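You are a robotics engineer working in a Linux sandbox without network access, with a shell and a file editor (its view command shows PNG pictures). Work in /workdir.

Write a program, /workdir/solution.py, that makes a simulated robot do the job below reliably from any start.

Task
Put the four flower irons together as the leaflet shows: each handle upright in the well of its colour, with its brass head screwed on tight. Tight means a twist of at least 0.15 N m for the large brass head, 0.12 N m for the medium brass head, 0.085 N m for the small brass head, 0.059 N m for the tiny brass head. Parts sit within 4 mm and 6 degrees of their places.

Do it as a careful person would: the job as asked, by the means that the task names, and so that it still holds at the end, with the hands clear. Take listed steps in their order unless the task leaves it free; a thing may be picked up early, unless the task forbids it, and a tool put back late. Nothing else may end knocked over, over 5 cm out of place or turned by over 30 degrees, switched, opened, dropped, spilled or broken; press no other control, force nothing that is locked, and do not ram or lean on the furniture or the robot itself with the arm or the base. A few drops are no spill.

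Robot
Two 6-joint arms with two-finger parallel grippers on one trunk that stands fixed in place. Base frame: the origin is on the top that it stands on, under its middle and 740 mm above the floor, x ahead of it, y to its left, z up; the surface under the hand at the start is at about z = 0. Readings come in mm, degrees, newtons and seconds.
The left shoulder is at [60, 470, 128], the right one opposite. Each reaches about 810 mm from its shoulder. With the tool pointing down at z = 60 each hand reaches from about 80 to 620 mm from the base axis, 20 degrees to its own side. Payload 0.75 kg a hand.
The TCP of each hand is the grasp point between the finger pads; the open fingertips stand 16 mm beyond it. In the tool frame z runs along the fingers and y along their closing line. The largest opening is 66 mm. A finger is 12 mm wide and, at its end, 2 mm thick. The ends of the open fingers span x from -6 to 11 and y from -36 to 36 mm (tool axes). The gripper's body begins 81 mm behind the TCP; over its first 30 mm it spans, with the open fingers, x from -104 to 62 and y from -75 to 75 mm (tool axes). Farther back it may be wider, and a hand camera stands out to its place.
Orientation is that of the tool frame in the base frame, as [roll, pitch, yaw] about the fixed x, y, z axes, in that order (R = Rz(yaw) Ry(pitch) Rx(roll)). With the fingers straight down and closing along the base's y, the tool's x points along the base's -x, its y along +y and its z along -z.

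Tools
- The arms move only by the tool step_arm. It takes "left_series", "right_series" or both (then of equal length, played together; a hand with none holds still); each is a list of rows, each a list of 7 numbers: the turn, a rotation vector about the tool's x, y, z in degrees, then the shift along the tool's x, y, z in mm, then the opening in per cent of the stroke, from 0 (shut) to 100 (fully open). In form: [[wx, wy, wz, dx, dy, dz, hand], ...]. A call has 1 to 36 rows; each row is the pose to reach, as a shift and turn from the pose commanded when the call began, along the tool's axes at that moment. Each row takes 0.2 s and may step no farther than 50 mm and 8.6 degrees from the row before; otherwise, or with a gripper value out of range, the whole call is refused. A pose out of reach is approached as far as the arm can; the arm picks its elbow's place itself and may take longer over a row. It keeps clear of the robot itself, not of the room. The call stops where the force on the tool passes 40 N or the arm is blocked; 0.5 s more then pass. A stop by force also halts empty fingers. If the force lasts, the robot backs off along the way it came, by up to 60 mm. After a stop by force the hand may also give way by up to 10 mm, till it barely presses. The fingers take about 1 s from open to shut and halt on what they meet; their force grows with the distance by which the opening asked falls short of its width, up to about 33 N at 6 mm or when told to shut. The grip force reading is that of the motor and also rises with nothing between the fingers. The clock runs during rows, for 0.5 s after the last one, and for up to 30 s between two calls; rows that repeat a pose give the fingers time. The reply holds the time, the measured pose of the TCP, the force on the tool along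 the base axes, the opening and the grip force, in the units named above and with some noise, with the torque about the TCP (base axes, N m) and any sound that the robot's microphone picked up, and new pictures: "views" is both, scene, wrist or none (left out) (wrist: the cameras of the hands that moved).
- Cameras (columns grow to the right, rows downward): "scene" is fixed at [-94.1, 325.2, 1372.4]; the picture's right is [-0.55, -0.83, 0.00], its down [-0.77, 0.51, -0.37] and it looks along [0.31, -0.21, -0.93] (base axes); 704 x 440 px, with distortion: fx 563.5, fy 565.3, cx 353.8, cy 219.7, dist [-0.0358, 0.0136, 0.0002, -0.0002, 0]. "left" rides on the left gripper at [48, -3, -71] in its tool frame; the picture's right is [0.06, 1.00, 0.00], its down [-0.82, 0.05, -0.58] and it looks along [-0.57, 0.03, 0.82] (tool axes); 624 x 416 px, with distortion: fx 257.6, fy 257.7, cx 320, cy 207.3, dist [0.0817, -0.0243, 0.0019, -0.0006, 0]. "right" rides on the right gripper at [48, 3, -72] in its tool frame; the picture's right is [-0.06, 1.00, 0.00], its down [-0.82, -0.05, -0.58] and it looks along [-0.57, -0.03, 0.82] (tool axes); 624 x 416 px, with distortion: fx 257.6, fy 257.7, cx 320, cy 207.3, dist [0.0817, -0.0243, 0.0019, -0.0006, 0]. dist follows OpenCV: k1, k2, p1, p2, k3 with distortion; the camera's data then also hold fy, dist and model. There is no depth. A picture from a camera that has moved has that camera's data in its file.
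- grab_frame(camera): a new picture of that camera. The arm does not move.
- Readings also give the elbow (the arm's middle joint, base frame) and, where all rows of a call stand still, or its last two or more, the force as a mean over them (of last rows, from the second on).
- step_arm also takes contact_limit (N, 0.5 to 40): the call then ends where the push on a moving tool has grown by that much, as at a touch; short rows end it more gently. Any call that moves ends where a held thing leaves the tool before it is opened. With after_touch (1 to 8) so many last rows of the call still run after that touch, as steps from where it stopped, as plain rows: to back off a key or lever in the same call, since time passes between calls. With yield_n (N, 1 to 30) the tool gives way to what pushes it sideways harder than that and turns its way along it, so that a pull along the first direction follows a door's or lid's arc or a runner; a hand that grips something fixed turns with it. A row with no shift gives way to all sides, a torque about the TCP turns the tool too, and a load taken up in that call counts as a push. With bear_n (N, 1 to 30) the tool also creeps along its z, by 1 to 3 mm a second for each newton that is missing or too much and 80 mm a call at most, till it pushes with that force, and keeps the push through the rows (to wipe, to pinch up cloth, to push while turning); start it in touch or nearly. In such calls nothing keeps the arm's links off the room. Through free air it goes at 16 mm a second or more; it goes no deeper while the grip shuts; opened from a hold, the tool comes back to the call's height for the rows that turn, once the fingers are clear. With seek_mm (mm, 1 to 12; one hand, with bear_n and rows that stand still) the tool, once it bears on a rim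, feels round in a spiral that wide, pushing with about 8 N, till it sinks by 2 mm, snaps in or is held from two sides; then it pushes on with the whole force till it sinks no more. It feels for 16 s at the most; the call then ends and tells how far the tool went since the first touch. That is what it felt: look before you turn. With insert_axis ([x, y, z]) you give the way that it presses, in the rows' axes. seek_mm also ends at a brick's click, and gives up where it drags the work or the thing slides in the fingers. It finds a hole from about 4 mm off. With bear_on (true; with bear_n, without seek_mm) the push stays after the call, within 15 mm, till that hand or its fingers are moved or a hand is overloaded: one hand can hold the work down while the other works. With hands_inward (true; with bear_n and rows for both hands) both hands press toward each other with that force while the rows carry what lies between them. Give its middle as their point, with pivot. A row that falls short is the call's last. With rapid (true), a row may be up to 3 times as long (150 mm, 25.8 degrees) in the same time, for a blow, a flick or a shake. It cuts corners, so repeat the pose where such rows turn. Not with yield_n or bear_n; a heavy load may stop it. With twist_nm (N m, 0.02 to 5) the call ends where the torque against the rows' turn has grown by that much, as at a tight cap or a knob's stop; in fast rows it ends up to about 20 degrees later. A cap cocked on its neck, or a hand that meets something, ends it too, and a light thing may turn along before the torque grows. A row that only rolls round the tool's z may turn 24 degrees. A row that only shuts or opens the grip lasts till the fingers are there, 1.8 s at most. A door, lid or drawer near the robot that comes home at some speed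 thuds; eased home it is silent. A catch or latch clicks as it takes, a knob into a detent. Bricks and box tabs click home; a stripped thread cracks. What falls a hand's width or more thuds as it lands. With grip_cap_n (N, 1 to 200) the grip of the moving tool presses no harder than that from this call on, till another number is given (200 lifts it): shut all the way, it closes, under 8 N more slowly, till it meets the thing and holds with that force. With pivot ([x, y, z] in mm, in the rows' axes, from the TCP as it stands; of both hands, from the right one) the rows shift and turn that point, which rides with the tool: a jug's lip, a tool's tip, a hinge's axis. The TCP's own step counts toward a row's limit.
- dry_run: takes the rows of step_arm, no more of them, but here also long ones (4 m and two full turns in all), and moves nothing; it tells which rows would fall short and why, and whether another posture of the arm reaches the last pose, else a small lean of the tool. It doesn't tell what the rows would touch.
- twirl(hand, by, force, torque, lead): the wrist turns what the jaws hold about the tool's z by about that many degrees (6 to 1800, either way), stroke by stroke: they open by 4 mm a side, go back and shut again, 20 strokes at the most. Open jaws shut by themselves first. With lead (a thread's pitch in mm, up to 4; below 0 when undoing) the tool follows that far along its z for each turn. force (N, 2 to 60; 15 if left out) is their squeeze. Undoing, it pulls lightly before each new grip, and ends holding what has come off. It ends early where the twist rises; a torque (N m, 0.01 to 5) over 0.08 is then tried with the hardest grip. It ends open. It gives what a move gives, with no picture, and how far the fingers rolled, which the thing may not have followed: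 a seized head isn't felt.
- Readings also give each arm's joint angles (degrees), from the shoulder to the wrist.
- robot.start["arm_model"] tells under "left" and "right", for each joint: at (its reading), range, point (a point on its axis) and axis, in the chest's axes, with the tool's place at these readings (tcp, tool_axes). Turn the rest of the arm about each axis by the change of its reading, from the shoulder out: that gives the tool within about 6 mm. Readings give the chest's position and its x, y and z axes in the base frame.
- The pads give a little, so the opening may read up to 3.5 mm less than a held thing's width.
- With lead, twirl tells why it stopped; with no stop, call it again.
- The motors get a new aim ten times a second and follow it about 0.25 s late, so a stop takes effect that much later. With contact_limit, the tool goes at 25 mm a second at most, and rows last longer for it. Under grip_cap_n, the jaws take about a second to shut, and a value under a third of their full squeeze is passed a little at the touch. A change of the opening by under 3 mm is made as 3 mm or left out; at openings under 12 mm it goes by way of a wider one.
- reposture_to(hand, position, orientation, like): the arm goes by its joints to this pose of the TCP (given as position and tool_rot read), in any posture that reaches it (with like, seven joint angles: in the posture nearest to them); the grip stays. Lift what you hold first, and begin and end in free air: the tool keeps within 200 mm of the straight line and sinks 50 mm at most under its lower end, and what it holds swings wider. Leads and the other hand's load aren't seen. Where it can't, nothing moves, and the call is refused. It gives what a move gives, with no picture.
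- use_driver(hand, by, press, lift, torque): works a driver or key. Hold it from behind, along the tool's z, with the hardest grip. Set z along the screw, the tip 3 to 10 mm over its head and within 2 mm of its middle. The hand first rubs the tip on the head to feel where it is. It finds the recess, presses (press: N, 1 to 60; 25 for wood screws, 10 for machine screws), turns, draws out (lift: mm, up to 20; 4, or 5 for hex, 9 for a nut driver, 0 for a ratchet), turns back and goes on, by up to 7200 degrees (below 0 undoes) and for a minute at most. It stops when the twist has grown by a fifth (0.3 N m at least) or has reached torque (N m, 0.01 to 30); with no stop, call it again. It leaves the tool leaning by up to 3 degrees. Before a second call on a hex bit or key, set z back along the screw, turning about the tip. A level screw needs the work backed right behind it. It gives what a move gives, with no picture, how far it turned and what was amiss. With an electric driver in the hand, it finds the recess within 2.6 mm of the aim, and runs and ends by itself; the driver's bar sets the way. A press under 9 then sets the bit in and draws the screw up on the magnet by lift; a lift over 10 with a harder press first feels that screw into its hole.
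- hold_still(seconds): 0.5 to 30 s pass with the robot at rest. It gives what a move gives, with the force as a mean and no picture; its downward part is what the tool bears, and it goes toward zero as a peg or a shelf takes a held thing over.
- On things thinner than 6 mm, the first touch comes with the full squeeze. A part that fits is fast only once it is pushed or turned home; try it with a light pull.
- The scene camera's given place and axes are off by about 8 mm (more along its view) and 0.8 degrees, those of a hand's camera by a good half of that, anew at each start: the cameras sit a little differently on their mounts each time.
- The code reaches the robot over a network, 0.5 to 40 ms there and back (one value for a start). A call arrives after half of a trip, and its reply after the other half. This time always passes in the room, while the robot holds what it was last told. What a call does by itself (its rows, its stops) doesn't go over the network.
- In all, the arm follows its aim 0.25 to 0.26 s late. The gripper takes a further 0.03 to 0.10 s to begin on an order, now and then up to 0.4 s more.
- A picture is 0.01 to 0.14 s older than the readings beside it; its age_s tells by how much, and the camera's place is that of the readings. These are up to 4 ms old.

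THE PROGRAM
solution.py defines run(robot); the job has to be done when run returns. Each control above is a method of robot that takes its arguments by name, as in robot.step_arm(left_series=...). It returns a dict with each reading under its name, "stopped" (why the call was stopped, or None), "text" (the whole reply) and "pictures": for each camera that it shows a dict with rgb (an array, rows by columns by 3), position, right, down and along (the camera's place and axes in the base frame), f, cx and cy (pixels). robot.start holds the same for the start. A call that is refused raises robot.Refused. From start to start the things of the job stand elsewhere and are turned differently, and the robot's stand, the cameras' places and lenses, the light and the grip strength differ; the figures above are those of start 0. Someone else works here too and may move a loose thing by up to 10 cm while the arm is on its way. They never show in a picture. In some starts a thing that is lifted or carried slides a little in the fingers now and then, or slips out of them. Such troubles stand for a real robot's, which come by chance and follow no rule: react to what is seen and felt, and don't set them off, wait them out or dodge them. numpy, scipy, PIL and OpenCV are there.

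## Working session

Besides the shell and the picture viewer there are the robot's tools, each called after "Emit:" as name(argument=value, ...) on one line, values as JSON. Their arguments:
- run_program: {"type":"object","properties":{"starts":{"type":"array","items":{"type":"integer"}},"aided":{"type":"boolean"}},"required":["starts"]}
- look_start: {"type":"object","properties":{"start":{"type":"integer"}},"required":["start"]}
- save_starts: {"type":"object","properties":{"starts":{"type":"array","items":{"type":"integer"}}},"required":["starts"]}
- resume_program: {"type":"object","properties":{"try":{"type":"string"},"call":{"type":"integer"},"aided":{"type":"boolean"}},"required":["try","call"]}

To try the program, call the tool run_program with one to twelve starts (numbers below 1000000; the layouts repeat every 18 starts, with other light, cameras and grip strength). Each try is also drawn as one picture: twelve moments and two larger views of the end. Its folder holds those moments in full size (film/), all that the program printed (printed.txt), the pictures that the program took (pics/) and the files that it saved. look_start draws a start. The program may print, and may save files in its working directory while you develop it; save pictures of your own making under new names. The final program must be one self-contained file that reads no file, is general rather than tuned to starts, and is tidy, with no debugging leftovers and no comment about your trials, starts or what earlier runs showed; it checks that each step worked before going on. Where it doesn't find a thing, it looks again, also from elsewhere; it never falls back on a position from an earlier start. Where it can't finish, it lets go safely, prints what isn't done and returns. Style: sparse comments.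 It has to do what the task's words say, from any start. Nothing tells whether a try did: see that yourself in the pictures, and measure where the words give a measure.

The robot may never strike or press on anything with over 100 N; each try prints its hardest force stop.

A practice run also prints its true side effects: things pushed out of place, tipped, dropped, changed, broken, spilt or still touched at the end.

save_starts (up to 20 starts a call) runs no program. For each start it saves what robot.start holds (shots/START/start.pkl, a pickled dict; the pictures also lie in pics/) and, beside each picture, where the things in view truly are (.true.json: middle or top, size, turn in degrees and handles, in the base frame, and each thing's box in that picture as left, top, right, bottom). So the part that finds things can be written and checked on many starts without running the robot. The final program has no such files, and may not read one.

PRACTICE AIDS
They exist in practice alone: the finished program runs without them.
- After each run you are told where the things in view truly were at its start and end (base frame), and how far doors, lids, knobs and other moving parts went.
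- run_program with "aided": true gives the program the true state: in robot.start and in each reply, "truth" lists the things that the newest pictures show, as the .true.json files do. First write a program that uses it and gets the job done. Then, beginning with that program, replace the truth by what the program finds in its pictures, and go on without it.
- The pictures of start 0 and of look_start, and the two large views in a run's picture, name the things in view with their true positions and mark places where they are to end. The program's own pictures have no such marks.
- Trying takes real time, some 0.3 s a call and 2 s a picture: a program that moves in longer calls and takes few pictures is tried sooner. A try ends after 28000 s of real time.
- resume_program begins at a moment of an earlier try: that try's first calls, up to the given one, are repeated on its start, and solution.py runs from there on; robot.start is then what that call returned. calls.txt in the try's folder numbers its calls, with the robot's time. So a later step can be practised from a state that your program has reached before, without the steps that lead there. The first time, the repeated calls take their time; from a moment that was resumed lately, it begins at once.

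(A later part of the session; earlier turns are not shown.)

```bash
cd /workdir; cat src/a_geom.py src/b_view.py
```

```text
import collections
import copy
import itertools

import cv2
import numpy as np
from scipy.optimize import least_squares
from scipy.sparse.csgraph import dijkstra
from scipy.spatial.transform import Rotation

# Units: mm, degrees, N. Poses are 4 x 4 matrices in the base frame.
X, Y, Z = np.eye(3)


class Trouble(Exception):
    """A step that did not work."""


# ---------------------------------------------------------------- geometry

def norm(v):
    return np.linalg.norm(v, axis=-1)


def unit(v):
    v = np.asarray(v, float)
    return v / np.maximum(norm(v), 1e-12)[..., None]


def turn(v):
    return cv2.Rodrigues(np.radians(np.asarray(v, float)))[0]


def rotvec(R):
    return Rotation.from_matrix(R).as_rotvec(degrees=True)


def angle(a, b):
    return np.degrees(np.arccos(np.clip(np.sum(unit(a) * unit(b), -1), -1, 1)))


def pose(R=np.eye(3), p=(0, 0, 0)):
    T = np.eye(4)
    T[:3, :3], T[:3, 3] = R, p
    return T


def inv(T):
    return pose(T[:3, :3].T, -T[:3, :3].T @ T[:3, 3])


def apply(T, P):
    return np.asarray(P, float) @ T[:3, :3].T + T[:3, 3]


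def shifted(T, d):
    return pose(T[:3, :3], T[:3, 3] + d)


def backed(T, distance):
    return shifted(T, -distance * T[:3, 2])


def nudge(v):
    return pose(turn(v[:3]), v[3:6])


def twist(T):
    return np.r_[rotvec(T[:3, :3]), T[:3, 3]]


def heading(az):
    return np.array([np.cos(np.radians(az)), np.sin(np.radians(az)), 0])


def azimuth(v):
    return np.degrees(np.arctan2(v[1], v[0]))


def tool_axes(az, pitch=0, spin=0):
    """Fingers straight down at pitch 0, level and pointing along az at pitch 90."""
    return turn(az * Z) @ turn(-pitch * Y) @ np.diag([-1., 1, -1]) @ turn(spin * Z)


def frame(z, y):
    z = unit(z)
    y = unit(y - z * np.dot(y, z))
    return np.stack([np.cross(y, z), y, z], 1)


def swing(a, b):
    """The least rotation that takes direction a to direction b."""
    return turn(unit(np.cross(a, b)) * angle(a, b))


def along(axis, p):
    """A pose with its z along axis and, unless that is upright, its x downward."""
    return pose(frame(axis, np.cross(Z, axis) + 1e-6 * Y), p)


def blend(A, B, t):
    w = rotvec(A[:3, :3].T @ B[:3, :3])
    return pose(A[:3, :3] @ turn(w * t), A[:3, 3] + t * (B[:3, 3] - A[:3, 3]))


def chain(a, b, radius):
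    """Spheres (x, y, z, radius) along a line."""
    n = int(norm(np.subtract(b, a)) / radius) + 2
    return np.c_[np.linspace(a, b, n), np.full(n, radius)]


def carried(T, spheres):
    return np.c_[apply(T, spheres[:, :3]), spheres[:, 3]]


def jacobian(fun, x, step=1e-2):
    r = fun(x)
    return r, np.stack([(fun(x + step * e) - r) / step for e in np.eye(len(x))], 1)


# -------------------------------------------------------------- kinematics

UPPER_ARM, FOREARM, HAND, ELBOW_OFFSET = 305.94, 300., 200., 11.31
JOINT_LOW = np.array([-175., -104, 2, -175, -105, -175])
JOINT_HIGH = np.array([175., 70, 178, 175, 126, 175])


def shoulder(sign):
    return np.array([60., -470. * sign, 128.])


def links(sign, q):
    """Elbow, wrist and tool pose; sign is 1 for the right arm, -1 for the left."""
    R = turn(sign * q[0] * Z)
    elbow = shoulder(sign) + UPPER_ARM * (R @ turn((q[1] + ELBOW_OFFSET) * Y))[:, 2]
    R = R @ turn((q[1] + q[2]) * Y)
    wrist = elbow + FOREARM * R[:, 2]
    R = R @ turn(sign * q[3] * Z) @ turn(q[4] * Y) @ turn(sign * q[5] * Z)
    return elbow, wrist, pose(R, wrist + HAND * R[:, 2])


def forward(sign, q):
    return links(sign, q)[2]


def inverse(sign, T):
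    d = T[:3, 3] - HAND * T[:3, 2] - shoulder(sign)
    span = norm(d)
    if not 100 < span < UPPER_ARM + FOREARM - 0.2:
        return None
    bend = np.degrees(np.arccos((span ** 2 - UPPER_ARM ** 2 - FOREARM ** 2) / (2 * UPPER_ARM * FOREARM)))
    lean = angle(d, Z) - np.degrees(np.arccos((UPPER_ARM ** 2 + span ** 2 - FOREARM ** 2) / (2 * UPPER_ARM * span)))
    W = (turn(azimuth(d) * Z) @ turn((lean + bend) * Y)).T @ T[:3, :3]
    return np.array([sign * azimuth(d), lean - ELBOW_OFFSET, bend + ELBOW_OFFSET, sign * azimuth(W[:, 2]),
                     angle(W[:, 2], Z), sign * azimuth([-W[2, 0], W[2, 1]])])


# ---------------------------------------------------------------- pictures

def chroma(rgb):
    c = np.log(np.maximum(rgb, 0) + 4.)
    return np.stack([c[..., 0] - c[..., 1], c[..., 2] - c[..., 1]], -1)


def ramp(x, low, high):
    """0 at low, 1 at high."""
    return np.clip((x - low) / (high - low), 0, 1)


WOOD = np.array([0.22, -0.32])


def tint(rgb, colour):
    """How well colours fit a material, from 0 to 1, where the stand has the chroma WOOD."""
    u, v = np.moveaxis(chroma(rgb), -1, 0)
    hue, value = u + 0.42 * v, rgb.max(-1)
    score = {'red': lambda: ramp(hue, 0.25, 0.4) * ramp(v, -0.45, -0.3),
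             'green': lambda: ramp(u, -0.08, -0.2) * ramp(v, 0.02, -0.08),
             'blue': lambda: ramp(v, 0.25, 0.33),
             'yellow': lambda: ramp(v, -0.5, -0.7) * ramp(hue, -0.04, -0.1),
             'brass': lambda: ramp(v, -0.12, -0.28) * ramp(hue, 0.075, 0.025) * ramp(hue, -0.16, -0.1),
             'paper': lambda: ramp(abs(u - v), 0.2, 0.12),
             'wood': lambda: ramp(u - v, 0.15, 0.35) * ramp(value / np.percentile(value, 97), 0.35, 0.55)}[colour]()
    return score * ramp(value, 22, 40)


class View:
    """A picture with its lens and the camera's pose."""

    def __init__(self, picture):
        self.rgb = np.asarray(picture['rgb'])[..., :3]
        self.balance(np.ones(3))
        u, _, vt = np.linalg.svd(np.array([picture[k] for k in ('right', 'down', 'along')], float).T)
        self.T = self.reported = pose(u @ vt, picture['position'])
        self.K = np.array([[picture['f'], 0, picture['cx']],
                           [0, picture.get('fy', picture['f']), picture['cy']], [0, 0, 1.]])
        self.dist = np.array(picture.get('dist', np.zeros(5)), float)
        self.hidden, self.boxes = dark_parts(self.smooth), []

    def balance(self, gain):
        self.gain, self.paints = gain, {}
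        self.smooth = cv2.GaussianBlur(self.rgb.astype(np.float32), (0, 0), 0.7) * gain.astype(np.float32)

    def paint(self, colour):
        """Where the picture has this colour, with highlights filled in."""
        if colour not in self.paints:
            self.paints[colour] = cv2.morphologyEx(tint(self.smooth, colour), cv2.MORPH_CLOSE, np.ones((3, 3)))
        return self.paints[colour]

    def seen_from(self, T):
        """This view in the frame T."""
        view = copy.copy(self)
        view.T, view.boxes = inv(T) @ self.T, []
        return view

    @property
    def eye(self):
        return self.T[:3, 3]

    def project(self, P, T=None):
        """Pixels of points; far outside the picture for points beside or behind the camera."""
        T = self.T if T is None else T
        c = (np.asarray(P, float) - T[:3, 3]) @ T[:3, :3]
        ahead = c[..., 2] > 0.45 * norm(c)
        depth = np.where(ahead, c[..., 2], 1e9)
        x, y = c[..., 0] / depth, c[..., 1] / depth
        r2 = x * x + y * y
        k1, k2, p1, p2, k3 = self.dist
        g = 1 + r2 * (k1 + r2 * (k2 + r2 * k3))
        uv = np.stack([x * g + 2 * p1 * x * y + p2 * (r2 + 2 * x * x),
                       y * g + p1 * (r2 + 2 * y * y) + 2 * p2 * x * y], -1)
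        return np.where(ahead[..., None], uv * self.K[[0, 1], [0, 1]] + self.K[:2, 2], -1000.)

    def rays(self, uv):
        uv = np.asarray(uv, float)
        flat = cv2.undistortPointsIter(uv.reshape(-1, 1, 2), self.K, self.dist, None, None, (3, 20, 1e-7))
        d = np.concatenate([flat.reshape(uv.shape), np.ones(uv.shape[:-1] + (1,))], -1)
        return unit(d) @ self.T[:3, :3].T

    def at_height(self, uv, z):
        d = self.rays(uv)
        return self.eye + d * ((z - self.eye[2]) / np.minimum(d[..., 2], -1e-3))[..., None]

    def sample(self, image, uv, border=0, how=cv2.INTER_LINEAR):
        uv = np.asarray(uv, np.float32)
        if not uv.size:
            return np.zeros(uv.shape[:-1] + image.shape[2:])
        grid = uv.reshape(-1, uv.shape[-2], 2)
        out = cv2.remap(image, grid[..., 0], grid[..., 1], how, borderValue=(border,) * 4)
        return out.reshape(uv.shape[:-1] + image.shape[2:])

    def blind(self, uv):
        return self.sample(self.hidden, uv, 1, cv2.INTER_NEAREST) > 0

    def sees(self, P):
        return ~self.blind(self.project(P)) & self.open_to(P)

    def open_to(self, P):
        """Whether no box lies between the camera and the points."""
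        seen = np.ones(P.shape[:-1], bool)
        for T, size in self.boxes:
            eye, half = apply(inv(T), self.eye), np.divide(size, 2) - 1
            ray = apply(inv(T), P) - eye + 1e-9
            a, b = (-half - eye) / ray, (half - eye) / ray
            seen &= np.maximum(np.minimum(a, b).max(-1), 0) > np.minimum(np.maximum(a, b).min(-1), 1)
        return seen

    def profiles(self, P, tangent, outward, reach, T=None):
        """Colours along short lines across the model's edges at the points P."""
        uv = self.project(P, T)
        t = unit(self.project(P + 0.1 * tangent, T) - uv)
        n = np.stack([t[:, 1], -t[:, 0]], 1)
        n *= np.sign(np.sum((self.project(P + 0.1 * outward, T) - uv) * n, 1))[:, None]
        steps = np.arange(-reach - 1, reach + 1.01, 0.5)
        line = uv[:, None] + steps[:, None] * n[:, None]
        return uv, n, steps, self.sample(self.smooth, line, how=cv2.INTER_CUBIC), ~self.blind(line).any(1)


def peaks(strength, steps):
    """Place and height of each row's highest inner peak."""
    inner = strength[:, 1:-1]
    top = (inner >= strength[:, :-2]) & (inner >= strength[:, 2:])
    i = np.where(top, inner, -1e9).argmax(1) + 1
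    a, b, c = (strength[np.arange(len(i)), i + k] for k in (-1, 0, 1))
    shift = np.clip(0.5 * (a - c) / np.minimum(a - 2 * b + c, -1e-6), -0.5, 0.5)
    return steps[i] + shift * (steps[1] - steps[0]), np.where(top.any(1), b, 0)


def dark_parts(rgb):
    """The black robot parts in a picture."""
    f = cv2.GaussianBlur(rgb, (0, 0), 1.0)
    v = f.max(-1)
    dark = (v < 0.36 * np.percentile(v, 80)) & (abs(f[..., 0] - f[..., 2]) < 15)
    dark = cv2.morphologyEx(dark.astype(np.uint8), cv2.MORPH_OPEN, np.ones((5, 5), np.uint8))
    _, labels, stats, _ = cv2.connectedComponentsWithStats(dark)
    large = stats[:, 4] > 3000
    large[0] = False
    return cv2.dilate(large[labels].astype(np.uint8), np.ones((9, 9), np.uint8))
```

```bash
cd /workdir; cat src/d_arm.py
```

```text
# -------------------------------------------------------------------- arms

FULL_OPENING = 66.
JOINT_PLAY = np.array([0.22, 0.5, 0.25, 0.1, 0.08, 0.25])


class Arm:
    """One arm: its true pose, and moves that make up for the joints' sag and friction."""

    def __init__(self, robot, side, latest, pair):
        self.robot, self.side, self.latest, self.pair = robot, side, latest, pair
        self.sign = 1 if side == 'right' else -1
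        self.offsets, self.mount_error, self.sightings = np.zeros(6), np.zeros(6), []
        self.sag, self.gain = np.zeros(6), np.ones(3)
        self.part = self.hold = None
        self.aim, self.opening = self.reported, FULL_OPENING
        self.mount = inv(self.reported) @ View(robot.start['pictures'][side]).reported

    def reading(self, name):
        return np.array(self.latest[f'{self.side}_{name}'], float)

    @property
    def reported(self):
        return pose(Rotation.from_euler('xyz', self.reading('tool_rot'), degrees=True).as_matrix(),
                    self.reading('position'))

    @property
    def motors(self):
        return np.delete(self.reading('joint angles'), 2)

    @property
    def q(self):
        return self.motors + self.offsets

    @property
    def wound(self):
        """How far the wrist is rolled in the way that tightens."""
        return self.sign * self.q[5]

    @property
    def correction(self):
        return forward(self.sign, self.q) @ inv(forward(self.sign, self.motors))

    @property
    def T(self):
        return self.correction @ self.reported

    @property
    def width(self):
        return float(self.reading('width'))

    @property
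    def camera(self):
        """The camera's true pose in the tool frame."""
        return self.mount @ nudge(self.mount_error)

    @property
    def anchored(self):
        """Whether the hand grips a part that stands in the stand."""
        return self.part is not None and self.part.T is not None

    def spheres(self):
        return hand_spheres(self.width, () if self.part is None else carried(self.hold, self.part.spheres))

    def call(self, tool, **arguments):
        reply = getattr(self.robot, tool)(**arguments)
        self.latest.update(reply)
        return reply

    def play(self, aims, **options):
        """Sends poses as rows."""
        for first in range(0, len(aims), 36):
            batch = aims[first:first + 36]
            rows = [[*map(float, twist(inv(self.aim) @ T)), 100 * self.opening / FULL_OPENING] for T in batch]
            reply = self.call('step_arm', **{self.side + '_series': rows}, **options)
            self.aim = batch[-1]
            dbg('  ', self.side, len(rows), 'rows', 'at', self.T[:3, 3], 'lag', (self.reported - self.aim)[:3, 3], 'F', self.reading('wrist_force'), 'w', self.width, self.latest[self.side + '_grasp_force'], 't', reply['t'], reply['stopped'] or '', options or '')  #DBG
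            if reply['stopped'] or norm(self.reported[:3, 3] - self.aim[:3, 3]) > 45:
                dbg(reply['text'][:600])  #DBG
                for arm in self.pair if reply['stopped'] else [self]:
                    arm.aim = arm.reported
                raise Trouble(f'the {self.side} arm stopped: {reply["stopped"] or "it fell short"}')

    def learn_sag(self, moved):
        aimed = inverse(self.sign, self.aim)
        if aimed is not None:
            lead = aimed - self.motors
            sag = np.where(abs(moved) > 0.15, lead - np.sign(moved) * JOINT_PLAY,
                           np.clip(self.sag, lead - JOINT_PLAY, lead + JOINT_PLAY))
            self.sag = np.clip(sag, -2.5, 2.5)

    def follow(self, path, speed=1., rest=0, touching=False):
        """Moves through true joint angles, leading each joint by its sag and friction."""
        aimed = inverse(self.sign, self.aim)
        last = self.q
        lead = self.sag if aimed is None else aimed - self.motors
        aims = [self.aim]
        for q in path:
            lead = np.where(abs(q - last) > 0.1, self.sag + np.sign(q - last) * JOINT_PLAY, lead)
            last = np.where(abs(q - last) > 0.1, q, last)
            aims.append(forward(self.sign, np.clip(q - self.offsets + lead, JOINT_LOW + 0.5, JOINT_HIGH - 0.5)))
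        cost = np.cumsum([0] + [max(norm(d[3:]) / 40, norm(d[:3]) / 7.5, 1e-6) / speed
                                for d in (twist(inv(a) @ b) for a, b in zip(aims, aims[1:]))])
        marks = np.interp(np.linspace(0, cost[-1], int(np.ceil(cost[-1])) + 1)[1:], cost, np.arange(len(aims)))
        index = np.minimum(marks.astype(int), len(aims) - 2)
        rows = [blend(aims[i], aims[i + 1], m - i) for i, m in zip(index, marks)]
        before = self.motors
        self.play(rows + rows[-1:] * rest)
        if not touching:
            self.learn_sag(path[-1] - path[-10] if len(path) > 20 else self.motors - before)

    def move(self, T, speed=0.4, rest=0, touching=False):
        """Moves the tool along a straight line."""
        now = self.T
        d = twist(inv(now) @ T)
        n = int(max(norm(d[3:]) / 8, norm(d[:3]) / 3)) + 1
        path = [inverse(self.sign, blend(now, T, k / n)) for k in range(1, n + 1)]
        if any(q is None for q in path) or abs(np.diff([self.q] + path, axis=0)).max() > 45:
            raise Trouble('a pose is out of reach')
        self.follow(path, speed, rest, touching)

    def settle(self, T, point, tolerance, tries=3, touching=False):
        """Moves until the tool's point lies where it would at T."""
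        for _ in range(tries):
            self.move(T, 0.25, touching=touching)
            miss = apply(self.T, point) - apply(T, point)
            dbg('     settle', miss)  #DBG
            if norm(miss / tolerance) < 1:
                return

    def push(self, way, rows=3):
        """Shifts the aim, for the soft joints to press with."""
        self.play([shifted(self.aim, way * k / rows) for k in range(1, rows + 1)])

    def roll(self, degrees):
        """Turns the tool about its z. Returns the torque with which the wrist turns it then."""
        rows = int(abs(degrees) / 23.6) + 1
        self.play([self.aim @ pose(turn(degrees * k / rows * Z)) for k in range(1, rows + 1)])
        return -self.reading('ft_torque') @ self.reported[:3, 2]

    def grip(self, opening, force=200):
        self.opening = float(np.clip(opening, 0, FULL_OPENING))
        self.play([self.aim] * 3, grip_cap_n=force)

    def look(self):
        view = View(self.robot.grab_frame(camera=self.side)['pictures'][self.side])
        view.arm, view.motors = self, self.motors
        return self.locate(view)

    def locate(self, view):
        """Gives a view of this arm's camera its true pose and colours."""
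        if (view.gain != self.gain).any():
            view.balance(self.gain)
        view.on_tool = inv(forward(self.sign, view.motors)) @ view.reported
        view.T = forward(self.sign, view.motors + self.offsets) @ view.on_tool @ nudge(self.mount_error)
        view.tool = view.T @ inv(self.camera)
        return view
```

```bash
cd /workdir; cat src/c_stand.py src/e_parts.py
```

```text
# ------------------------------------------------- the stand, and calibration

STAND_SIZE, WELL_PITCH, WELL_RADIUS, WELL_DEPTH = np.array([70., 270., 50.]), 66., 14.45, 40.
WELLS = np.array([[0, (1.5 - k) * WELL_PITCH, STAND_SIZE[2]] for k in range(4)])


def box_edges(size, holes, radius):
    """Points, tangents, outward normals and kinds (0 rim, 1 top edge, 2 foot) of a drilled box."""
    w, l, h = size
    rows = [(c + radius * heading(a), heading(a + 90), heading(a), 0) for c in holes for a in range(0, 360, 12)]
    for s in (-1, 1):
        rows += [([s * w / 2, t * l, h], Y, s * X, 1) for t in np.linspace(-0.48, 0.48, 40)]
        rows += [([t * w, s * l / 2, h], X, s * Y, 1) for t in np.linspace(-0.42, 0.42, 10)]
    return [np.array(column, float) for column in zip(*rows)]


STAND_EDGES = box_edges(STAND_SIZE, WELLS, WELL_RADIUS)


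def best_match(views, colour, z, centre, span, size, template, yaws, scales=(1,), ignore=None):
    """Lays a template over the views' map of a level plane; returns score, pose and apparent scale."""
    res, half = 2., size[1] / 2 + 36
    gx, gy = np.meshgrid(*[c + np.arange(-s - half, s + half + 0.1, res) for c, s in zip(centre, span)], indexing='ij')
    P, total, count = np.stack([gx, gy, np.full(gx.shape, z)], -1), 0, 0
    for view in views:
        uv = view.project(P)
        seen = ~view.blind(uv)
        total, count = total + seen * (2 * view.sample(view.paint(colour), uv) - 1), count + seen
    plan = total / np.maximum(count, 1)
    if ignore:
        plan[ignore(P)] = -0.5
    tx, ty = np.meshgrid(*[np.arange(-half, half + 0.1, res)] * 2, indexing='ij')
    best = (-np.inf,)
    for yaw in yaws:
        for scale in scales:
            c, s = heading(yaw)[:2] / scale
            u, v = tx * c + ty * s, ty * c - tx * s
            weights = template(u, v, np.maximum(abs(u) - size[0] / 2, abs(v) - size[1] / 2))
            score = cv2.matchTemplate(plan.astype(np.float32), weights.astype(np.float32), cv2.TM_CCORR)
            score *= res ** 2 / (scale * size[0] * size[1])
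            i, j = np.unravel_index(score.argmax(), score.shape)
            if score[i, j] > best[0]:
                best = (score[i, j], pose(turn(yaw * Z), [gx[i, j] + half, gy[i, j] + half, 0]), scale)
    return best


def plain_top(u, v, outside):
    return np.where(outside < 0, 1., np.where(outside < 10, -0.5, 0))


def stand_top(u, v, outside):
    in_well = np.hypot(u[..., None], v[..., None] - WELLS[:, 1]).min(-1) < WELL_RADIUS
    return np.where(in_well, -4, plain_top(u, v, outside))


def box_edge_points(view, edges, T, reach):
    """Where the box's edges lie in the picture; T is the camera in the box's frame."""
    P, tangent, outward, kind = edges
    uv, n, steps, colours, ok = view.profiles(P, tangent, outward, reach, T)
    g = colours[:, 2:] - colours[:, :-2]
    bright, cool = g[..., 0] + g[..., 1], g[..., 2] - g[..., 0]
    facing = np.sum((T[:3, 3] - P) * outward, 1) / norm(T[:3, 3] - P)
    strength = np.where((kind == 0)[:, None], bright, np.where((facing > 0)[:, None], -bright, cool))
    offset, height = peaks(strength, steps[1:-1])
    ok &= (height > 6) & ((kind == 0) | (facing < -0.005) | (facing > 0.07))
    return ok, uv + offset[:, None] * n, n


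def sight_stand(view, centre, span):
    """The camera's pose in the stand's frame, with its weight matrix; None if not seen well."""
    score, place, scale = best_match([view], 'wood', STAND_SIZE[2], centre, (span, span), STAND_SIZE, stand_top,
                                     range(-12, 13, 3), (0.9, 0.95, 1, 1.05, 1.1))
    if score < 0.3:
        return None
    marks = np.array([[u, v, STAND_SIZE[2]] for u in (-35, 35) for v in (-100, -33, 33, 100)])
    target = view.project(apply(place, marks * [scale, scale, 1]))
    seen = target[:, 0] > -999
    T0 = inv(place) @ view.T
    x = least_squares(lambda v: np.r_[(view.project(marks, T0 @ nudge(v)) - target)[seen].ravel(),
                                      0.5 * v[:3], 0.1 * v[3:]], np.zeros(6)).x
    T = T0 @ nudge(x)
    for reach in (10, 8, 6, 4, 3, 2, 2):
        ok, found, n = box_edge_points(view, STAND_EDGES, T, reach)
        if ok.sum() < 70:
            return None

        def misfit(v):
            return np.sum((view.project(STAND_EDGES[0][ok], T @ nudge(v)) - found[ok]) * n[ok], 1)

        fit = least_squares(lambda v: np.r_[misfit(v), 0.02 * v[:3]], np.zeros(6), loss='cauchy', f_scale=reach / 4)
        T = T @ nudge(fit.x)
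    r, J = jacobian(misfit, np.zeros(6))
    good = abs(r) < 0.6
    if good.sum() < 70 or good.mean() < 0.7:
        return None
    spread = np.linalg.inv(J[good].T @ J[good] / 0.45 ** 2 + 1e-4 * np.eye(6)) + np.diag([0.04] * 3 + [0.2] * 3) ** 2
    return T, np.linalg.cholesky(np.linalg.inv(spread)).T


def white_balance(views, stand):
    """The gains that give the stand's top the chroma WOOD."""
    P = apply(stand, [[x, y, STAND_SIZE[2]] for x in (-26, 26) for y in range(-120, 121, 10)])
    tones = [chroma(v.sample(v.smooth, v.project(P)) / v.gain)[~v.blind(v.project(P))] for v in views]
    red, blue = np.exp(WOOD - np.median(np.concatenate(tones), 0))
    return np.array([red, 1, blue])


JOINT_SPREAD = np.array([1., 0.7, 0.7, 2.5, 2.5, 3.])
MOUNT_SPREAD = np.array([0.4, 0.4, 0.4, 5., 5., 5.])


def calibrate(arms, stand):
    """Fits each arm's joint offsets and camera mount, and the stand's place, to all sightings."""

    def misfit(x):
        place = inv(pose(turn(x[2] * Z), [x[0], x[1], 0]))
        out = [x[2:3] / 3]
        for arm, v in zip(arms, x[3:].reshape(-1, 12)):
            out += [v[:6] / JOINT_SPREAD, v[6:] / MOUNT_SPREAD]
            for q, camera, T, weight in arm.sightings:
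                model = place @ forward(arm.sign, q + v[:6]) @ camera @ nudge(v[6:])
                out.append(weight @ twist(inv(T) @ model))
        return np.concatenate(out)

    x = np.concatenate([stand[:2, 3], [azimuth(stand[:, 0])]] + [np.r_[a.offsets, a.mount_error] for a in arms])
    for _ in range(5):
        r, J = jacobian(misfit, x, 1e-3)
        w = 1 / np.sqrt(1 + (r / 3) ** 2) ** (0.5 if _ < 2 else 1)
        x = x - np.linalg.lstsq(J * w[:, None], r * w, rcond=None)[0]
    for arm, v in zip(arms, x[3:].reshape(-1, 12)):
        arm.offsets, arm.mount_error = v[:6], v[6:]
    dbg('calibrated', x[:3], 'rms', np.sqrt(np.mean(r ** 2)), 'max', abs(r).max(), *x[3:].reshape(-1, 12))  #DBG
    calibrate.cov = np.linalg.inv(J.T @ J)  #DBG
    return pose(turn(x[2] * Z), [x[0], x[1], 0])


# ------------------------------------------------------- handles and heads

PAD = np.array([2., 0, 7])  # the middle of the pads, in the tool frame


def hold_at(s, slant, skew=0, depth=PAD[2]):
    """A part's pose in the tool frame when the point s of its axis lies between the pads."""
    return pose(turn(skew * Z) @ turn(-slant * Y), [PAD[0], 0, depth]) @ pose(p=-s * Z)


class Part:
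    """A turned part along the z axis of its pose T; the profile holds (z, radius)."""

    def __init__(self, name, colour, profile):
        self.name, self.colour, self.profile = name, colour, np.array(profile, float)
        self.T, self.lost = None, True

    def radius(self, s):
        return np.interp(s, *self.profile.T, left=-1, right=-1)

    def flanks(self, eye, s):
        """Outline points beside the axis, with tangents and normals, in the part's frame."""
        r, slope = self.radius(s), (self.radius(s + 0.4) - self.radius(s - 0.4)) / 0.8
        towards = unit(eye * [1, 1, 0])
        cos = (r + slope * (eye[2] - s)) / max(norm(eye[:2]), 1e-3)
        s, r, slope, cos = (np.tile(a[abs(cos) < 0.9], 2)[:, None] for a in (s, r, slope, cos))
        side = np.repeat([1, -1], len(s) // 2)[:, None]
        radial = cos * towards + side * np.sqrt(1 - cos ** 2) * np.cross(Z, towards)
        return s * Z + r * radial, unit(Z + slope * radial), unit(radial - slope * Z)

    def end(self, eye, rings, way):
        """Outline points round a convex end."""
        sight = unit(rings[0, 0] * Z - eye)
        across = unit(np.cross(sight, Z))
        a = np.radians(np.linspace(-60, 60, 9))[:, None]
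        out = np.cos(a) * way * np.cross(across, sight) + np.sin(a) * across
        best = rings[(out[:, 2:] * rings[:, 0] + norm(out[:, :2])[:, None] * rings[:, 1]).argmax(1)]
        return best[:, :1] * Z + best[:, 1:] * unit(out * [1, 1, 0]), np.cross(out, sight), out

    def outline(self, eye):
        P, tangent, outward = (np.concatenate(a) for a in zip(*self.contours(eye)))
        ray = P[:, None] + unit(eye - P)[:, None] * np.arange(4, 130, 3)[:, None]
        seen = ~(norm(ray[..., :2]) < self.radius(ray[..., 2]) - 0.15).any(1)
        return P[seen], tangent[seen], outward[seen]


class Handle(Part):
    LENGTH, PAINT, BULGE, WAIST, FERRULE_RADIUS = 132., 118., 98., 74., 9.6
    length, girth, roundness, shaft, thick, middle = LENGTH, 12., 0.6, (4, 114), (10, 105), WAIST
    spheres = chain(12 * Z, 120 * Z, 14)

    def __init__(self, colour):
        super().__init__(colour + ' handle', colour, [
            (0, 8.5), (2, 11.3), (7, 13.3), (14, 13.5), (48, 13.5), (self.WAIST, 10.4), (self.BULGE, 14),
            (self.PAINT, 10), (self.PAINT + 0.1, self.FERRULE_RADIUS), (self.LENGTH, self.FERRULE_RADIUS)])

    def lookalikes(self, T):
        return [T, T @ pose(turn(180 * X), self.PAINT * Z)]

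    def lying(self, T):
        """T made level, or None if it is not nearly so."""
        middle = apply(T, self.middle * Z)
        if abs(T[2, 2]) < 0.2 and middle[2] < 32:
            axis = unit(T[:3, 2] * [1, 1, 0])
            return along(axis, np.r_[middle[:2], np.clip(middle[2], 14, 23)] - self.middle * axis)

    def holds(self):
        """Ways to carry it: cost, pose in the tool frame, width, and whether it can be put in so."""
        return [(abs(slant - 105) / 15 + cost, hold_at(s, slant), 2 * self.radius(s), slant > 90 and s > 60)
                for slant in (60, 75, 90, 97, 105, 120, 135) for s, cost in ((self.WAIST, 0), (self.BULGE, 2), (35, 2))]

    def contours(self, eye):
        radial = np.array([heading(azimuth(eye) + a) for a in range(-48, 49, 12)])
        return [self.flanks(eye, np.arange(9, 116, 3.)), self.end(eye, self.profile[:3], -1),
                (self.PAINT * Z + 10 * radial, np.cross(Z, radial), np.tile(Z, (len(radial), 1)))]


class Head(Part):
    STEM, STUD = 59., 7.
    roundness, thick, middle = 1., (0, 0), 0.

    def __init__(self, size, ball, stud, tight):
        self.ball, self.stud, self.stem, self.tight = ball / 2, stud / 2, stud / 2 + 1.5, tight
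        self.length = self.ball + self.STEM
        self.girth, self.shaft = self.ball, (self.ball + 5, self.length - self.STUD)
        arc = np.linspace(np.pi, np.arcsin(self.stem / self.ball), 24)
        shoulder_at = self.length - self.STUD
        self.spheres = np.r_[[[0, 0, 0, self.ball]], chain((self.ball + 4) * Z, (self.length - 3) * Z, self.stem + 1)]
        self.twist, self.inspected = 0., False
        super().__init__(size + ' head', 'brass', [
            *zip(self.ball * np.cos(arc), self.ball * np.sin(arc)), (shoulder_at, self.stem),
            (shoulder_at + 0.1, self.stud), (self.length - 1.2, self.stud), (self.length, self.stud - 1.2)])

    @property
    def tightened(self):
        return self.twist > 1.3 * self.tight

    def lookalikes(self, T):
        return [T]

    def lying(self, T):
        """T as it rests on the table, or None if it is not nearly so."""
        if T[2, 3] < self.ball + 8 and abs(T[2, 2]) < 0.45:
            axis = unit(T[:3, 2] * [1, 1, 0]) - Z * (self.ball - self.stud) / self.length
            return along(axis, np.r_[T[:2, 3], self.ball])

    def holds(self):
        """Ways to carry it: cost, pose in the tool frame, width, and whether it can be put in so."""
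        depth = max(7, 18.5 - self.ball)
        by_ball = [(abs(slant - 80) / 40 + abs(skew) / 20, hold_at(0, slant, skew, depth), 2 * self.ball, skew == 0)
                   for slant in (0, 20, 35, 50, 65, 80, 95, 110) for skew in (0, -18, 18, -35, 35)
                   if skew == 0 or slant > 60 and self.ball * heading(skew)[0] - self.stem > 11 * abs(heading(skew)[1])]
        depth = 17.5 - (self.ball - (self.ball + 16) * (self.ball - self.stud) / self.length)
        return by_ball + [(2 + abs(abs(slant) - 80) / 40, hold_at(self.ball + 16, slant, 0, max(depth, 7)), 2 * self.stem, False)
                          for slant in (-110, -95, -80, -65, 65, 80, 95, 110)]

    def contours(self, eye):
        sight, k = unit(eye), self.ball / norm(eye)
        u = unit(np.cross(sight, Z))
        a = np.radians(np.arange(0, 360, 10))[:, None]
        out = np.cos(a) * u + np.sin(a) * np.cross(sight, u)
        P = self.ball * (k * sight + np.sqrt(max(1 - k * k, 0)) * out)
        away = P[:, 2] < 0.8 * self.ball
        return [(P[away], np.cross(sight, out)[away], out[away]),
                self.flanks(eye, np.arange(self.ball + 3, self.length - self.STUD - 1, 2.5)),
                self.end(eye, self.profile[-4:], 1)]


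def part_edges(view, part, T, reach, held):
    """Outline points of the part, and where they are found in the picture."""
    camera = inv(T) @ view.T
    P, tangent, outward = part.outline(camera[:3, 3])
    uv, n, steps, colours, _ = view.profiles(P, tangent, outward, reach + 2.5, camera)
    painted = tint(colours, part.colour) > 0.5
    if painted.sum() < 10:
        return P[:0], uv[:0], n[:0], len(P)
    tone = chroma(colours)
    foreign = np.minimum(norm(tone - np.median(tone[painted], 0)), 0.9)
    if part.colour == 'brass':
        foreign *= 1 - ramp(colours[..., 0], 190, 230) * ramp(colours[..., 0] - colours[..., 2], 5, 20)
    total = np.cumsum(foreign, 1)
    inside, outside = (total[:, 5:-7] - total[:, :-12]) / 5, (total[:, 11:-1] - total[:, 6:-6]) / 5
    offset, height = peaks((outside - inside) * ramp(-inside, -0.65, -0.4), steps[6:-6])
    near = view.sample(view.smooth, uv[:, None] + (offset[:, None] + np.arange(-2, 2.1, 0.5))[..., None] * n[:, None])
    contrast = near[:, -1] - near[:, 0]
    level = np.clip(np.sum((near - near[:, :1]) * contrast[:, None], -1) / (norm(contrast) ** 2 + 1)[:, None], 0, 1)
    found = uv + (offset + 2.25 - 0.5 * level.sum(1))[:, None] * n
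    inner = (found > 4).all(1) & (found < np.array(view.rgb.shape[1::-1]) - 5).all(1)
    open_view = inner & (held | ~view.blind(found + 1.5 * n) & view.open_to(apply(T, P)))
    ok = open_view & (height > 0.12)
    return P[ok], found[ok], n[ok], open_view.sum()


def fit_part(part, T, views, prior, reaches=(12, 8, 5, 3, 2), held=False):
    """Fits the part's pose to its outline; returns the pose, the points that agree and their share."""
    for reach in reaches:
        edges = [part_edges(v, part, T, reach, held) for v in views]

        def moved(x):
            return T @ nudge([x[0], x[1], 0, *x[2:]])

        def misfit(x):
            M = moved(x)
            return np.concatenate([np.sum((v.project(apply(M, P)) - uv) * n, 1)
                                   for v, (P, uv, n, _) in zip(views, edges)])

        x = np.zeros(5)
        for _ in range(4):
            r, J = jacobian(misfit, x)
            w = 1 / np.sqrt(1 + (r / (0.25 * reach)) ** 2) / 0.8
            r0, J0 = jacobian(lambda y: np.r_[0.05 * y, prior(moved(y))], x)
            x = x - np.linalg.lstsq(np.r_[J * w[:, None], J0], np.r_[r * w, r0], rcond=None)[0]
        agree = int((abs(misfit(x)) < 1.2).sum())
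        fit_part.last = (edges, misfit(x))  #DBG
        T = moved(x)
    return T, agree, agree / max(sum(e[3] for e in edges), 1)


def near_pose(T, mm, degrees, s=0.):
    """A prior that keeps the point s of the axis, and the axis, near those of T."""
    return lambda M: np.r_[(M - T)[:3] @ [0, 0, s, 1] / mm, (M - T)[:3, 2] / np.radians(degrees)]


def refit(part, T, views, mm, degrees, held=False, starts=(np.eye(4),)):
    """The part's pose near T, or None if the views do not show it there."""
    prior, best = near_pose(T, mm, degrees, part.middle), (None, 0, 0)
    for reaches in ((10, 6, 4, 3, 2), (26, 18, 12, 8, 5, 3, 2)):
        for start in starts:
            fit = fit_part(part, start @ T, views, prior, reaches, held)
            dbg('      refit', part.name, reaches[0], 'shift', (fit[0] - T)[:3] @ [0, 0, part.middle, 1], 'axis', np.degrees((fit[0] - T)[:3, 2]), fit[1], round(fit[2], 2))  #DBG
            best = max(best, fit, key=lambda f: f[1])
        if best[1] >= 20 and best[2] > 0.65:
            break
    return best[0] if best[1] >= 16 and best[2] > 0.33 else None


def find_bore(view, guess, radius, span=8.):
    """The middle of the ferrule's top as it appears in the level plane through guess, or None."""
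    res, margin = 0.25, 48
    ticks = np.arange(-span - margin * res, span + margin * res + 0.1, res)
    uv = view.project(guess + np.stack(np.meshgrid(ticks, ticks, [0], indexing='ij'), -1)[:, :, 0])
    plan = np.log(np.maximum(view.sample(view.smooth, uv, how=cv2.INTER_CUBIC), 0) + 20)
    inner = np.arange(margin, len(ticks) - margin)
    shifts = np.stack(np.meshgrid(inner, inner, indexing='ij'), -1).reshape(-1, 1, 2)
    around = np.array([heading(a)[:2] for a in range(0, 360, 10)])

    def ring(r):
        return view.sample(plan, (shifts + around * r / res)[..., ::-1])

    face, score = ring(radius + 1.2), 0
    for rim in Handle.FERRULE_RADIUS + np.array([-0.3, 0.1, 0.5]):
        inside = ring(rim - 0.7)
        tone = np.median(np.concatenate([inside, face], 1), 1)[:, None]
        edge = ramp(norm(inside - tone), 0.35, 0.12) * np.tanh(norm(ring(rim + 0.7) - inside) / 0.4)
        hole = ramp(norm(face - tone), 0.35, 0.12) * np.tanh(norm(ring(radius - 0.6) - face) / 0.6)
        score = np.maximum(score, (edge + 0.5 * hole).mean(1) * ramp(np.ptp(tone[:, 0], axis=1), 0.45, 0.3))
    dbg('      bore', ticks[shifts[score.argmax(), 0]], round(score.max(), 2))  #DBG
    if score.max() > 0.3:
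        return guess + np.r_[ticks[shifts[score > 0.95 * score.max(), 0]].mean(0), 0]
```

```bash
cd /workdir; cat src/f_room.py src/g_find.py
```

```text
# ----------------------------------------------------- obstacles and paths

def finger_points():
    """Points on one shut finger, from its sections: z, least and greatest x, thickness."""
    sections = np.array([(-75, -25, 28, 24), (-42, -25, 28, 23), (-20, -16, 17, 15), (0, -8, 11, 8), (16, -2, 8, 2)])
    points = []
    for z in (16, 8, 0, -10, -20, -31, -42, -53, -64):
        low, high, thick = (np.interp(z, sections[:, 0], sections[:, k]) for k in (1, 2, 3))
        points += [(x, y, z, 0) for x in np.linspace(low, high, 2 + (z < 0)) for y in (0.11 * (16 - z), thick)]
    return np.array(points)


FINGER = finger_points()
HAND_BODY = np.array([(x, y, -88, 21) for x in (-25, -4, 17) for y in np.linspace(-62, 62, 6)] + [
    (-15, 0, -118, 38), (-60, 0, -117, 32), (-90, 0, -117, 38), (48, 0, -84, 24), (30, 0, -105, 24),
    (0, 0, -160, 44), (0, 0, -200, 50)])
FIXTURES = np.concatenate(
    [chain([0, 0, 0], [0, 0, 30], 55), chain([0, 0, 60], [0, 0, 100], 42), chain([0, 0, 90], [-170, 0, 590], 28)]
    + [chain(shoulder(s) * [1, 1, 0.2], shoulder(s) + 15 * Z, 74) for s in (-1, 1)]
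    + [[(*(shoulder(s) * [1, 1, 0] + 90 * heading(a)), 26) for a in range(0, 360, 20)] for s in (-1, 1)])
TRAVEL = np.array([18., 95.])  # clearance on the way: from the things, and from the table
JOINT_LEVER = np.array([9., 9., 8., 4., 4., 2.])
EASY_LOW, EASY_HIGH = np.array([-60, -70, 21, -168, 14, -168]), np.array([135, 66, 170, 168, 123.5, 168])


def hand_spheres(opening, load=()):
    finger = FINGER + [0, opening / 2, 0, 0]
    return np.concatenate([finger, finger * [1, -1, 1, 1], HAND_BODY, np.reshape(load, (-1, 4))])


def arm_spheres(sign, q, hand):
    elbow, wrist, T = links(sign, q)
    upper = np.linspace(shoulder(sign), elbow, 7)[4:6]
    return np.concatenate([carried(T, hand), np.c_[np.r_[upper, np.linspace(elbow, wrist, 8)[:7]],
                                                   [45, 48, 66, 48, 42, 42, 46, 54, 54]]])


def reach(sign, T):
    """Joint angles for a pose that is well within reach, else None."""
    q = inverse(sign, T)
    return q if q is not None and (q > EASY_LOW).all() and (q < EASY_HIGH).all() else None


def strain(q):
    """From 0 in the middle of the joints' ranges to 1 at the end of one."""
    return ramp(np.minimum(q - EASY_LOW, EASY_HIGH - q).min(), 20, 0) ** 2


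def sphere_gaps(A, B):
    """Each sphere of A's distance from the nearest one of B."""
    square = np.sum(A[:, :3] ** 2, 1)[:, None] + np.sum(B[:, :3] ** 2, 1) - 2 * A[:, :3] @ B[:, :3].T
    return (np.sqrt(np.maximum(square, 0)) - B[:, 3]).min(1) - A[:, 3]


def upright_box(T, size):
    """A box that stands on the table: its middle's pose and its size."""
    return shifted(T, size[2] / 2 * Z), size


class Room:
    """The boxes and spheres that one arm has to keep clear of."""

    def __init__(self, sign, hand, boxes, spheres):
        self.sign, self.hand, self.spheres = sign, hand, spheres
        self.boxes = np.array([inv(T) for T, _ in boxes])
        self.half = np.array([size for _, size in boxes], float)[:, None] / 2

    def gaps(self, S):
        d = abs(S[:, :3] @ self.boxes[:, :3, :3].transpose(0, 2, 1) + self.boxes[:, None, :3, 3]) - self.half
        to_boxes = (norm(np.maximum(d, 0)) + np.minimum(d.max(-1), 0)).min(0)
        return np.minimum(to_boxes - S[:, 3], sphere_gaps(S, self.spheres))

    def clearance(self, q):
        """The arm's least distance from the things, and from the table."""
        S = arm_spheres(self.sign, q, self.hand)
        return np.array([self.gaps(S).min(), (S[:, 2] - S[:, 3]).min()])

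    def passable(self, a, b, need):
        length, t = abs(b - a) @ JOINT_LEVER + 1e-6, 0
        while t < 1:
            spare = (self.clearance(a + t * (b - a)) - need).min()
            if spare < 0:
                return False
            t += (spare + 8) / length
        return True

    def route(self, start, goal):
        """Joint angles on a short free way, found on a road map that grows until one is there."""
        nodes, rng = [start, goal], np.random.default_rng(0)
        for q in (start, goal):
            T = forward(self.sign, q)
            nodes += [reach(self.sign, shifted(backed(T, back), up * Z))
                      for up, back in ((0, 40), (50, 0), (50, 50), (0, 100), (120, 0), (200, 30))]
        nodes[2:] = [q for q in nodes[2:] if q is not None and (self.clearance(q) > TRAVEL).all()]
        needs = [np.minimum(TRAVEL, self.clearance(q) - 2) for q in (start, goal)]
        known = {}
        for _ in range(12):
            Q = np.array(nodes)
            while True:
                cost = norm((Q[:, None] - Q) * JOINT_LEVER) + 30
                cost[:2, 2:] *= 1 + cost[:2, 2:] / 3000
                for (i, j), free in known.items():
                    cost[i, j] *= free
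                before = dijkstra(np.triu(cost, 1), directed=False, indices=1, return_predecessors=True)[1]
                if before[0] < 0:
                    break
                way = [0]
                while way[-1] != 1:
                    way.append(before[way[-1]])
                for i, j in map(sorted, zip(way, way[1:])):
                    if (i, j) not in known:
                        need = np.min([TRAVEL] + [needs[k] for k in (i, j) if k < 2], 0)
                        known[i, j] = self.passable(Q[i], Q[j], need)
                    if not known[i, j]:
                        break
                else:
                    return np.concatenate([np.linspace(Q[i], Q[j], int(abs(Q[i] - Q[j]).max() / 2) + 2)[1:]
                                           for i, j in zip(way, way[1:])])
            tried = start + rng.random((40, 1)) * (goal - start) + rng.normal(size=(40, 6)) * [20, 18, 18, 35, 25, 50]
            nodes += [q for q in np.clip(tried, EASY_LOW, EASY_HIGH) if (self.clearance(q) > TRAVEL + 5).all()][:8]
        raise Trouble('no free way')


# ----------------------------------------------------------- finding things

BLOCK_SIZE, LEAFLET_WIDTH = np.array([70., 240., 42.]), 420.
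BLOCK_EDGES = box_edges(BLOCK_SIZE, [], 0)
TABLE_MIDDLE, TABLE_SPAN = np.array([290., 0.]), np.array([330., 640.])


def find_leaflet(views):
    """The middle of the leaflet's lower edge, with x pointing away from the robot."""
    def foot(u, v, outside):
        return np.where(abs(u) > 20, 0, np.where(abs(v) < LEAFLET_WIDTH / 2, np.sign(u), -1. * (u > 0) * (outside < 30)))

    score, place, _ = best_match([v for v in views if v.eye[2] > 200], 'paper', 0, (480, 30), (130, 220),
                                 (40, LEAFLET_WIDTH), foot, range(-24, 25, 2))
    dbg('leaflet', score, place[:2, 3], azimuth(place[:, 0]))  #DBG
    return place if score > 0.4 else None


def find_block(views, stand):
    score, place, _ = best_match([v for v in views if v.eye[2] > 200], 'wood', BLOCK_SIZE[2], TABLE_MIDDLE,
                                 (260, 480), BLOCK_SIZE, plain_top, range(-90, 90, 4),
                                 ignore=lambda P: (abs(apply(inv(stand), P)) < STAND_SIZE / 2 + [6, 6, 99]).all(-1))
    if score < 0.55:
        return None
    for reach in (6, 4, 3, 2):
        edges = [box_edge_points(v, BLOCK_EDGES, inv(place) @ v.T, reach) for v in views]

        def moved(x):
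            return place @ nudge([0, 0, *x, 0])

        def misfit(x):
            P = apply(moved(x), BLOCK_EDGES[0])
            return np.concatenate([0.1 * x] + [np.sum((v.project(P) - uv) * n, 1)[ok] for v, (ok, uv, n) in zip(views, edges)])

        place = moved(least_squares(misfit, np.zeros(3), loss='cauchy', f_scale=reach / 4).x)
    dbg('block', score, place[:2, 3], azimuth(place[:, 0]))  #DBG
    return place


def ball_votes(views, part, C):
    """How well a ball of the part's colour and girth at each of the places C fits the views."""
    a = np.radians(np.arange(0, 360, 30))[:, None]
    rings = np.repeat([[0.65 * part.girth], [1.1 * part.girth + 2.5]], 12, 0)
    total = np.zeros(len(C))
    for view in views:
        seen = view.sees(C)
        if seen.any():
            sight = unit(C[seen] - view.eye)[:, None]
            u = unit(np.cross(sight, view.T[:3, 1]))
            P = C[seen, None] + rings * np.tile(np.cos(a) * u + np.sin(a) * np.cross(sight, u), (2, 1))
            paint = view.sample(view.paint(part.colour), view.project(P))
            weight = ramp(norm(C[seen] - view.eye), 750, 300)
            total[seen] += weight * (paint[:, :12].mean(1) - part.roundness * paint[:, 12:].mean(1) - 0.25)
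    return total


def shaft_votes(views, part, origins, axes):
    """How well the part's shaft fits the views at each of these poses."""
    s = np.linspace(*part.shaft, 10)
    r = part.radius(s)
    across = np.concatenate([0.5 * r, -0.5 * r, r + 3.5, -r - 3.5])[:, None]
    spine = origins[:, None] + np.tile(s, 4)[:, None] * axes[:, None]
    total = np.zeros(len(axes))
    for view in views:
        side = unit(np.cross(axes, origins - view.eye))
        paint = view.sample(view.paint(part.colour), view.project(spine + across * side[:, None])).reshape(-1, 4, 10)
        fits = (paint[:, 0] + paint[:, 1] - paint[:, 2] - paint[:, 3]) / 2 - 0.15
        total += ramp(norm(origins - view.eye), 750, 300) * (fits * view.sees(spine[:, :10])).mean(1)
    return total


def blob_places(views, part):
    """Places along the lines of sight through the thickest points of the part's colour."""
    places = [np.zeros((0, 3))]
    for view in views:
        mask = cv2.morphologyEx((view.paint(part.colour) > 0.4).astype(np.uint8), cv2.MORPH_CLOSE, np.ones((5, 5)))
        depth = cv2.distanceTransform(mask, cv2.DIST_L2, 5)
        rows, columns = np.nonzero((depth > 2) & (depth >= cv2.dilate(depth, np.ones((11, 11)))))
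        order = np.argsort(-depth[rows, columns])[:60]
        if len(order):
            rows, columns = rows[order], columns[order]
            rays = view.rays(np.c_[columns, rows])
            ranges = np.arange(60, 700, 6.)
            P = view.eye + rays[:, None] * ranges[:, None]
            size = (depth[rows, columns][:, None] + 0.5) * ranges * (rays @ view.T[:3, 2])[:, None] / view.K[0, 0]
            places.append(P[(size > 0.5 * part.girth) & (size < 1.4 * part.girth)])
    P = np.concatenate(places)
    return P[(P[:, 2] > part.girth - 5) & (P[:, 2] < 125) & (abs(P[:, :2] - TABLE_MIDDLE) < TABLE_SPAN).all(1)]


def likely_poses(views, part, bench):
    """The likeliest poses of a loose part, each with a score."""
    rng = np.random.default_rng(0)
    C = blob_places(views, part)
    C = C[bench.vacant(C)]
    votes, found = ball_votes(views, part, C), []
    for _ in range(4):
        if not len(C) or votes.max() < 0.2:
            break
        c = C[votes.argmax()]
        votes[norm(C - c) < 0.6 * part.length] = 0
        for spread in (3, 1.5):
            near = np.maximum(c + spread * rng.normal(size=(100, 3)), [-999, -999, part.girth - 4])
            c = near[ball_votes(views, part, near).argmax()]
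        seeing = [v for v in views if norm(v.eye - c) < 600 and v.sees(c + 8 * np.r_[np.eye(3), -np.eye(3)]).any()]
        seeing = sorted(seeing, key=lambda v: norm(v.eye - c))[:10]
        axes = unit(rng.normal(size=(2500, 3)))
        origins = c - axes * rng.uniform(*part.thick, (2500, 1))
        for spread in (1, 0.5, 0.25):
            above = np.minimum(origins[:, 2], origins[:, 2] + part.length * axes[:, 2]) > -2
            best = np.repeat(np.argsort(-np.where(above, shaft_votes(seeing, part, origins, axes), -99))[:8], 40)
            T = along(axes[best[0]], origins[best[0]])
            jitter = spread * rng.normal(size=(2, len(best), 3))
            middle = origins[best] + np.mean(part.thick) * axes[best] + np.ptp(part.thick) / 20 * jitter[0]
            axes = unit(axes[best] + 0.08 * jitter[1])
            origins = middle - np.mean(part.thick) * axes
        for M in part.lookalikes(T) if seeing else []:
            M, mm, degrees = bench.at_rest(part, M, 5, 6)
            M, agree, share = fit_part(part, M, seeing, near_pose(M, mm, degrees, part.middle), (6, 4, 3, 2))
            share *= 1 if np.min(degrees) < 6 else 0.85
            dbg('   candidate', part.name, M[:3, 3], M[:3, 2], agree, round(share, 2), len(seeing))  #DBG
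            if agree >= 20 and share > 0.25:
                found.append((share * agree / (agree + 30), M))
    return found


def find_parts(views, parts, bench):
    """The pose of each part that is seen; parts of one colour compete for what is there."""
    found, taken = {}, np.zeros((0, 3))
    offers = [(score, part, T) for part in parts for score, T in likely_poses(views, part, bench)]
    for score, part, T in sorted(offers, key=lambda offer: -offer[0]):
        spine = apply(T, np.arange(0, part.length, 6)[:, None] * Z)
        if part not in found and (norm(spine[:, None] - taken) < 10).any(1).mean() < 0.2:
            found[part], taken = T, np.r_[taken, spine]
            dbg('   found', part.name, T[:3, 3], T[:3, 2], score)  #DBG
    return found
```

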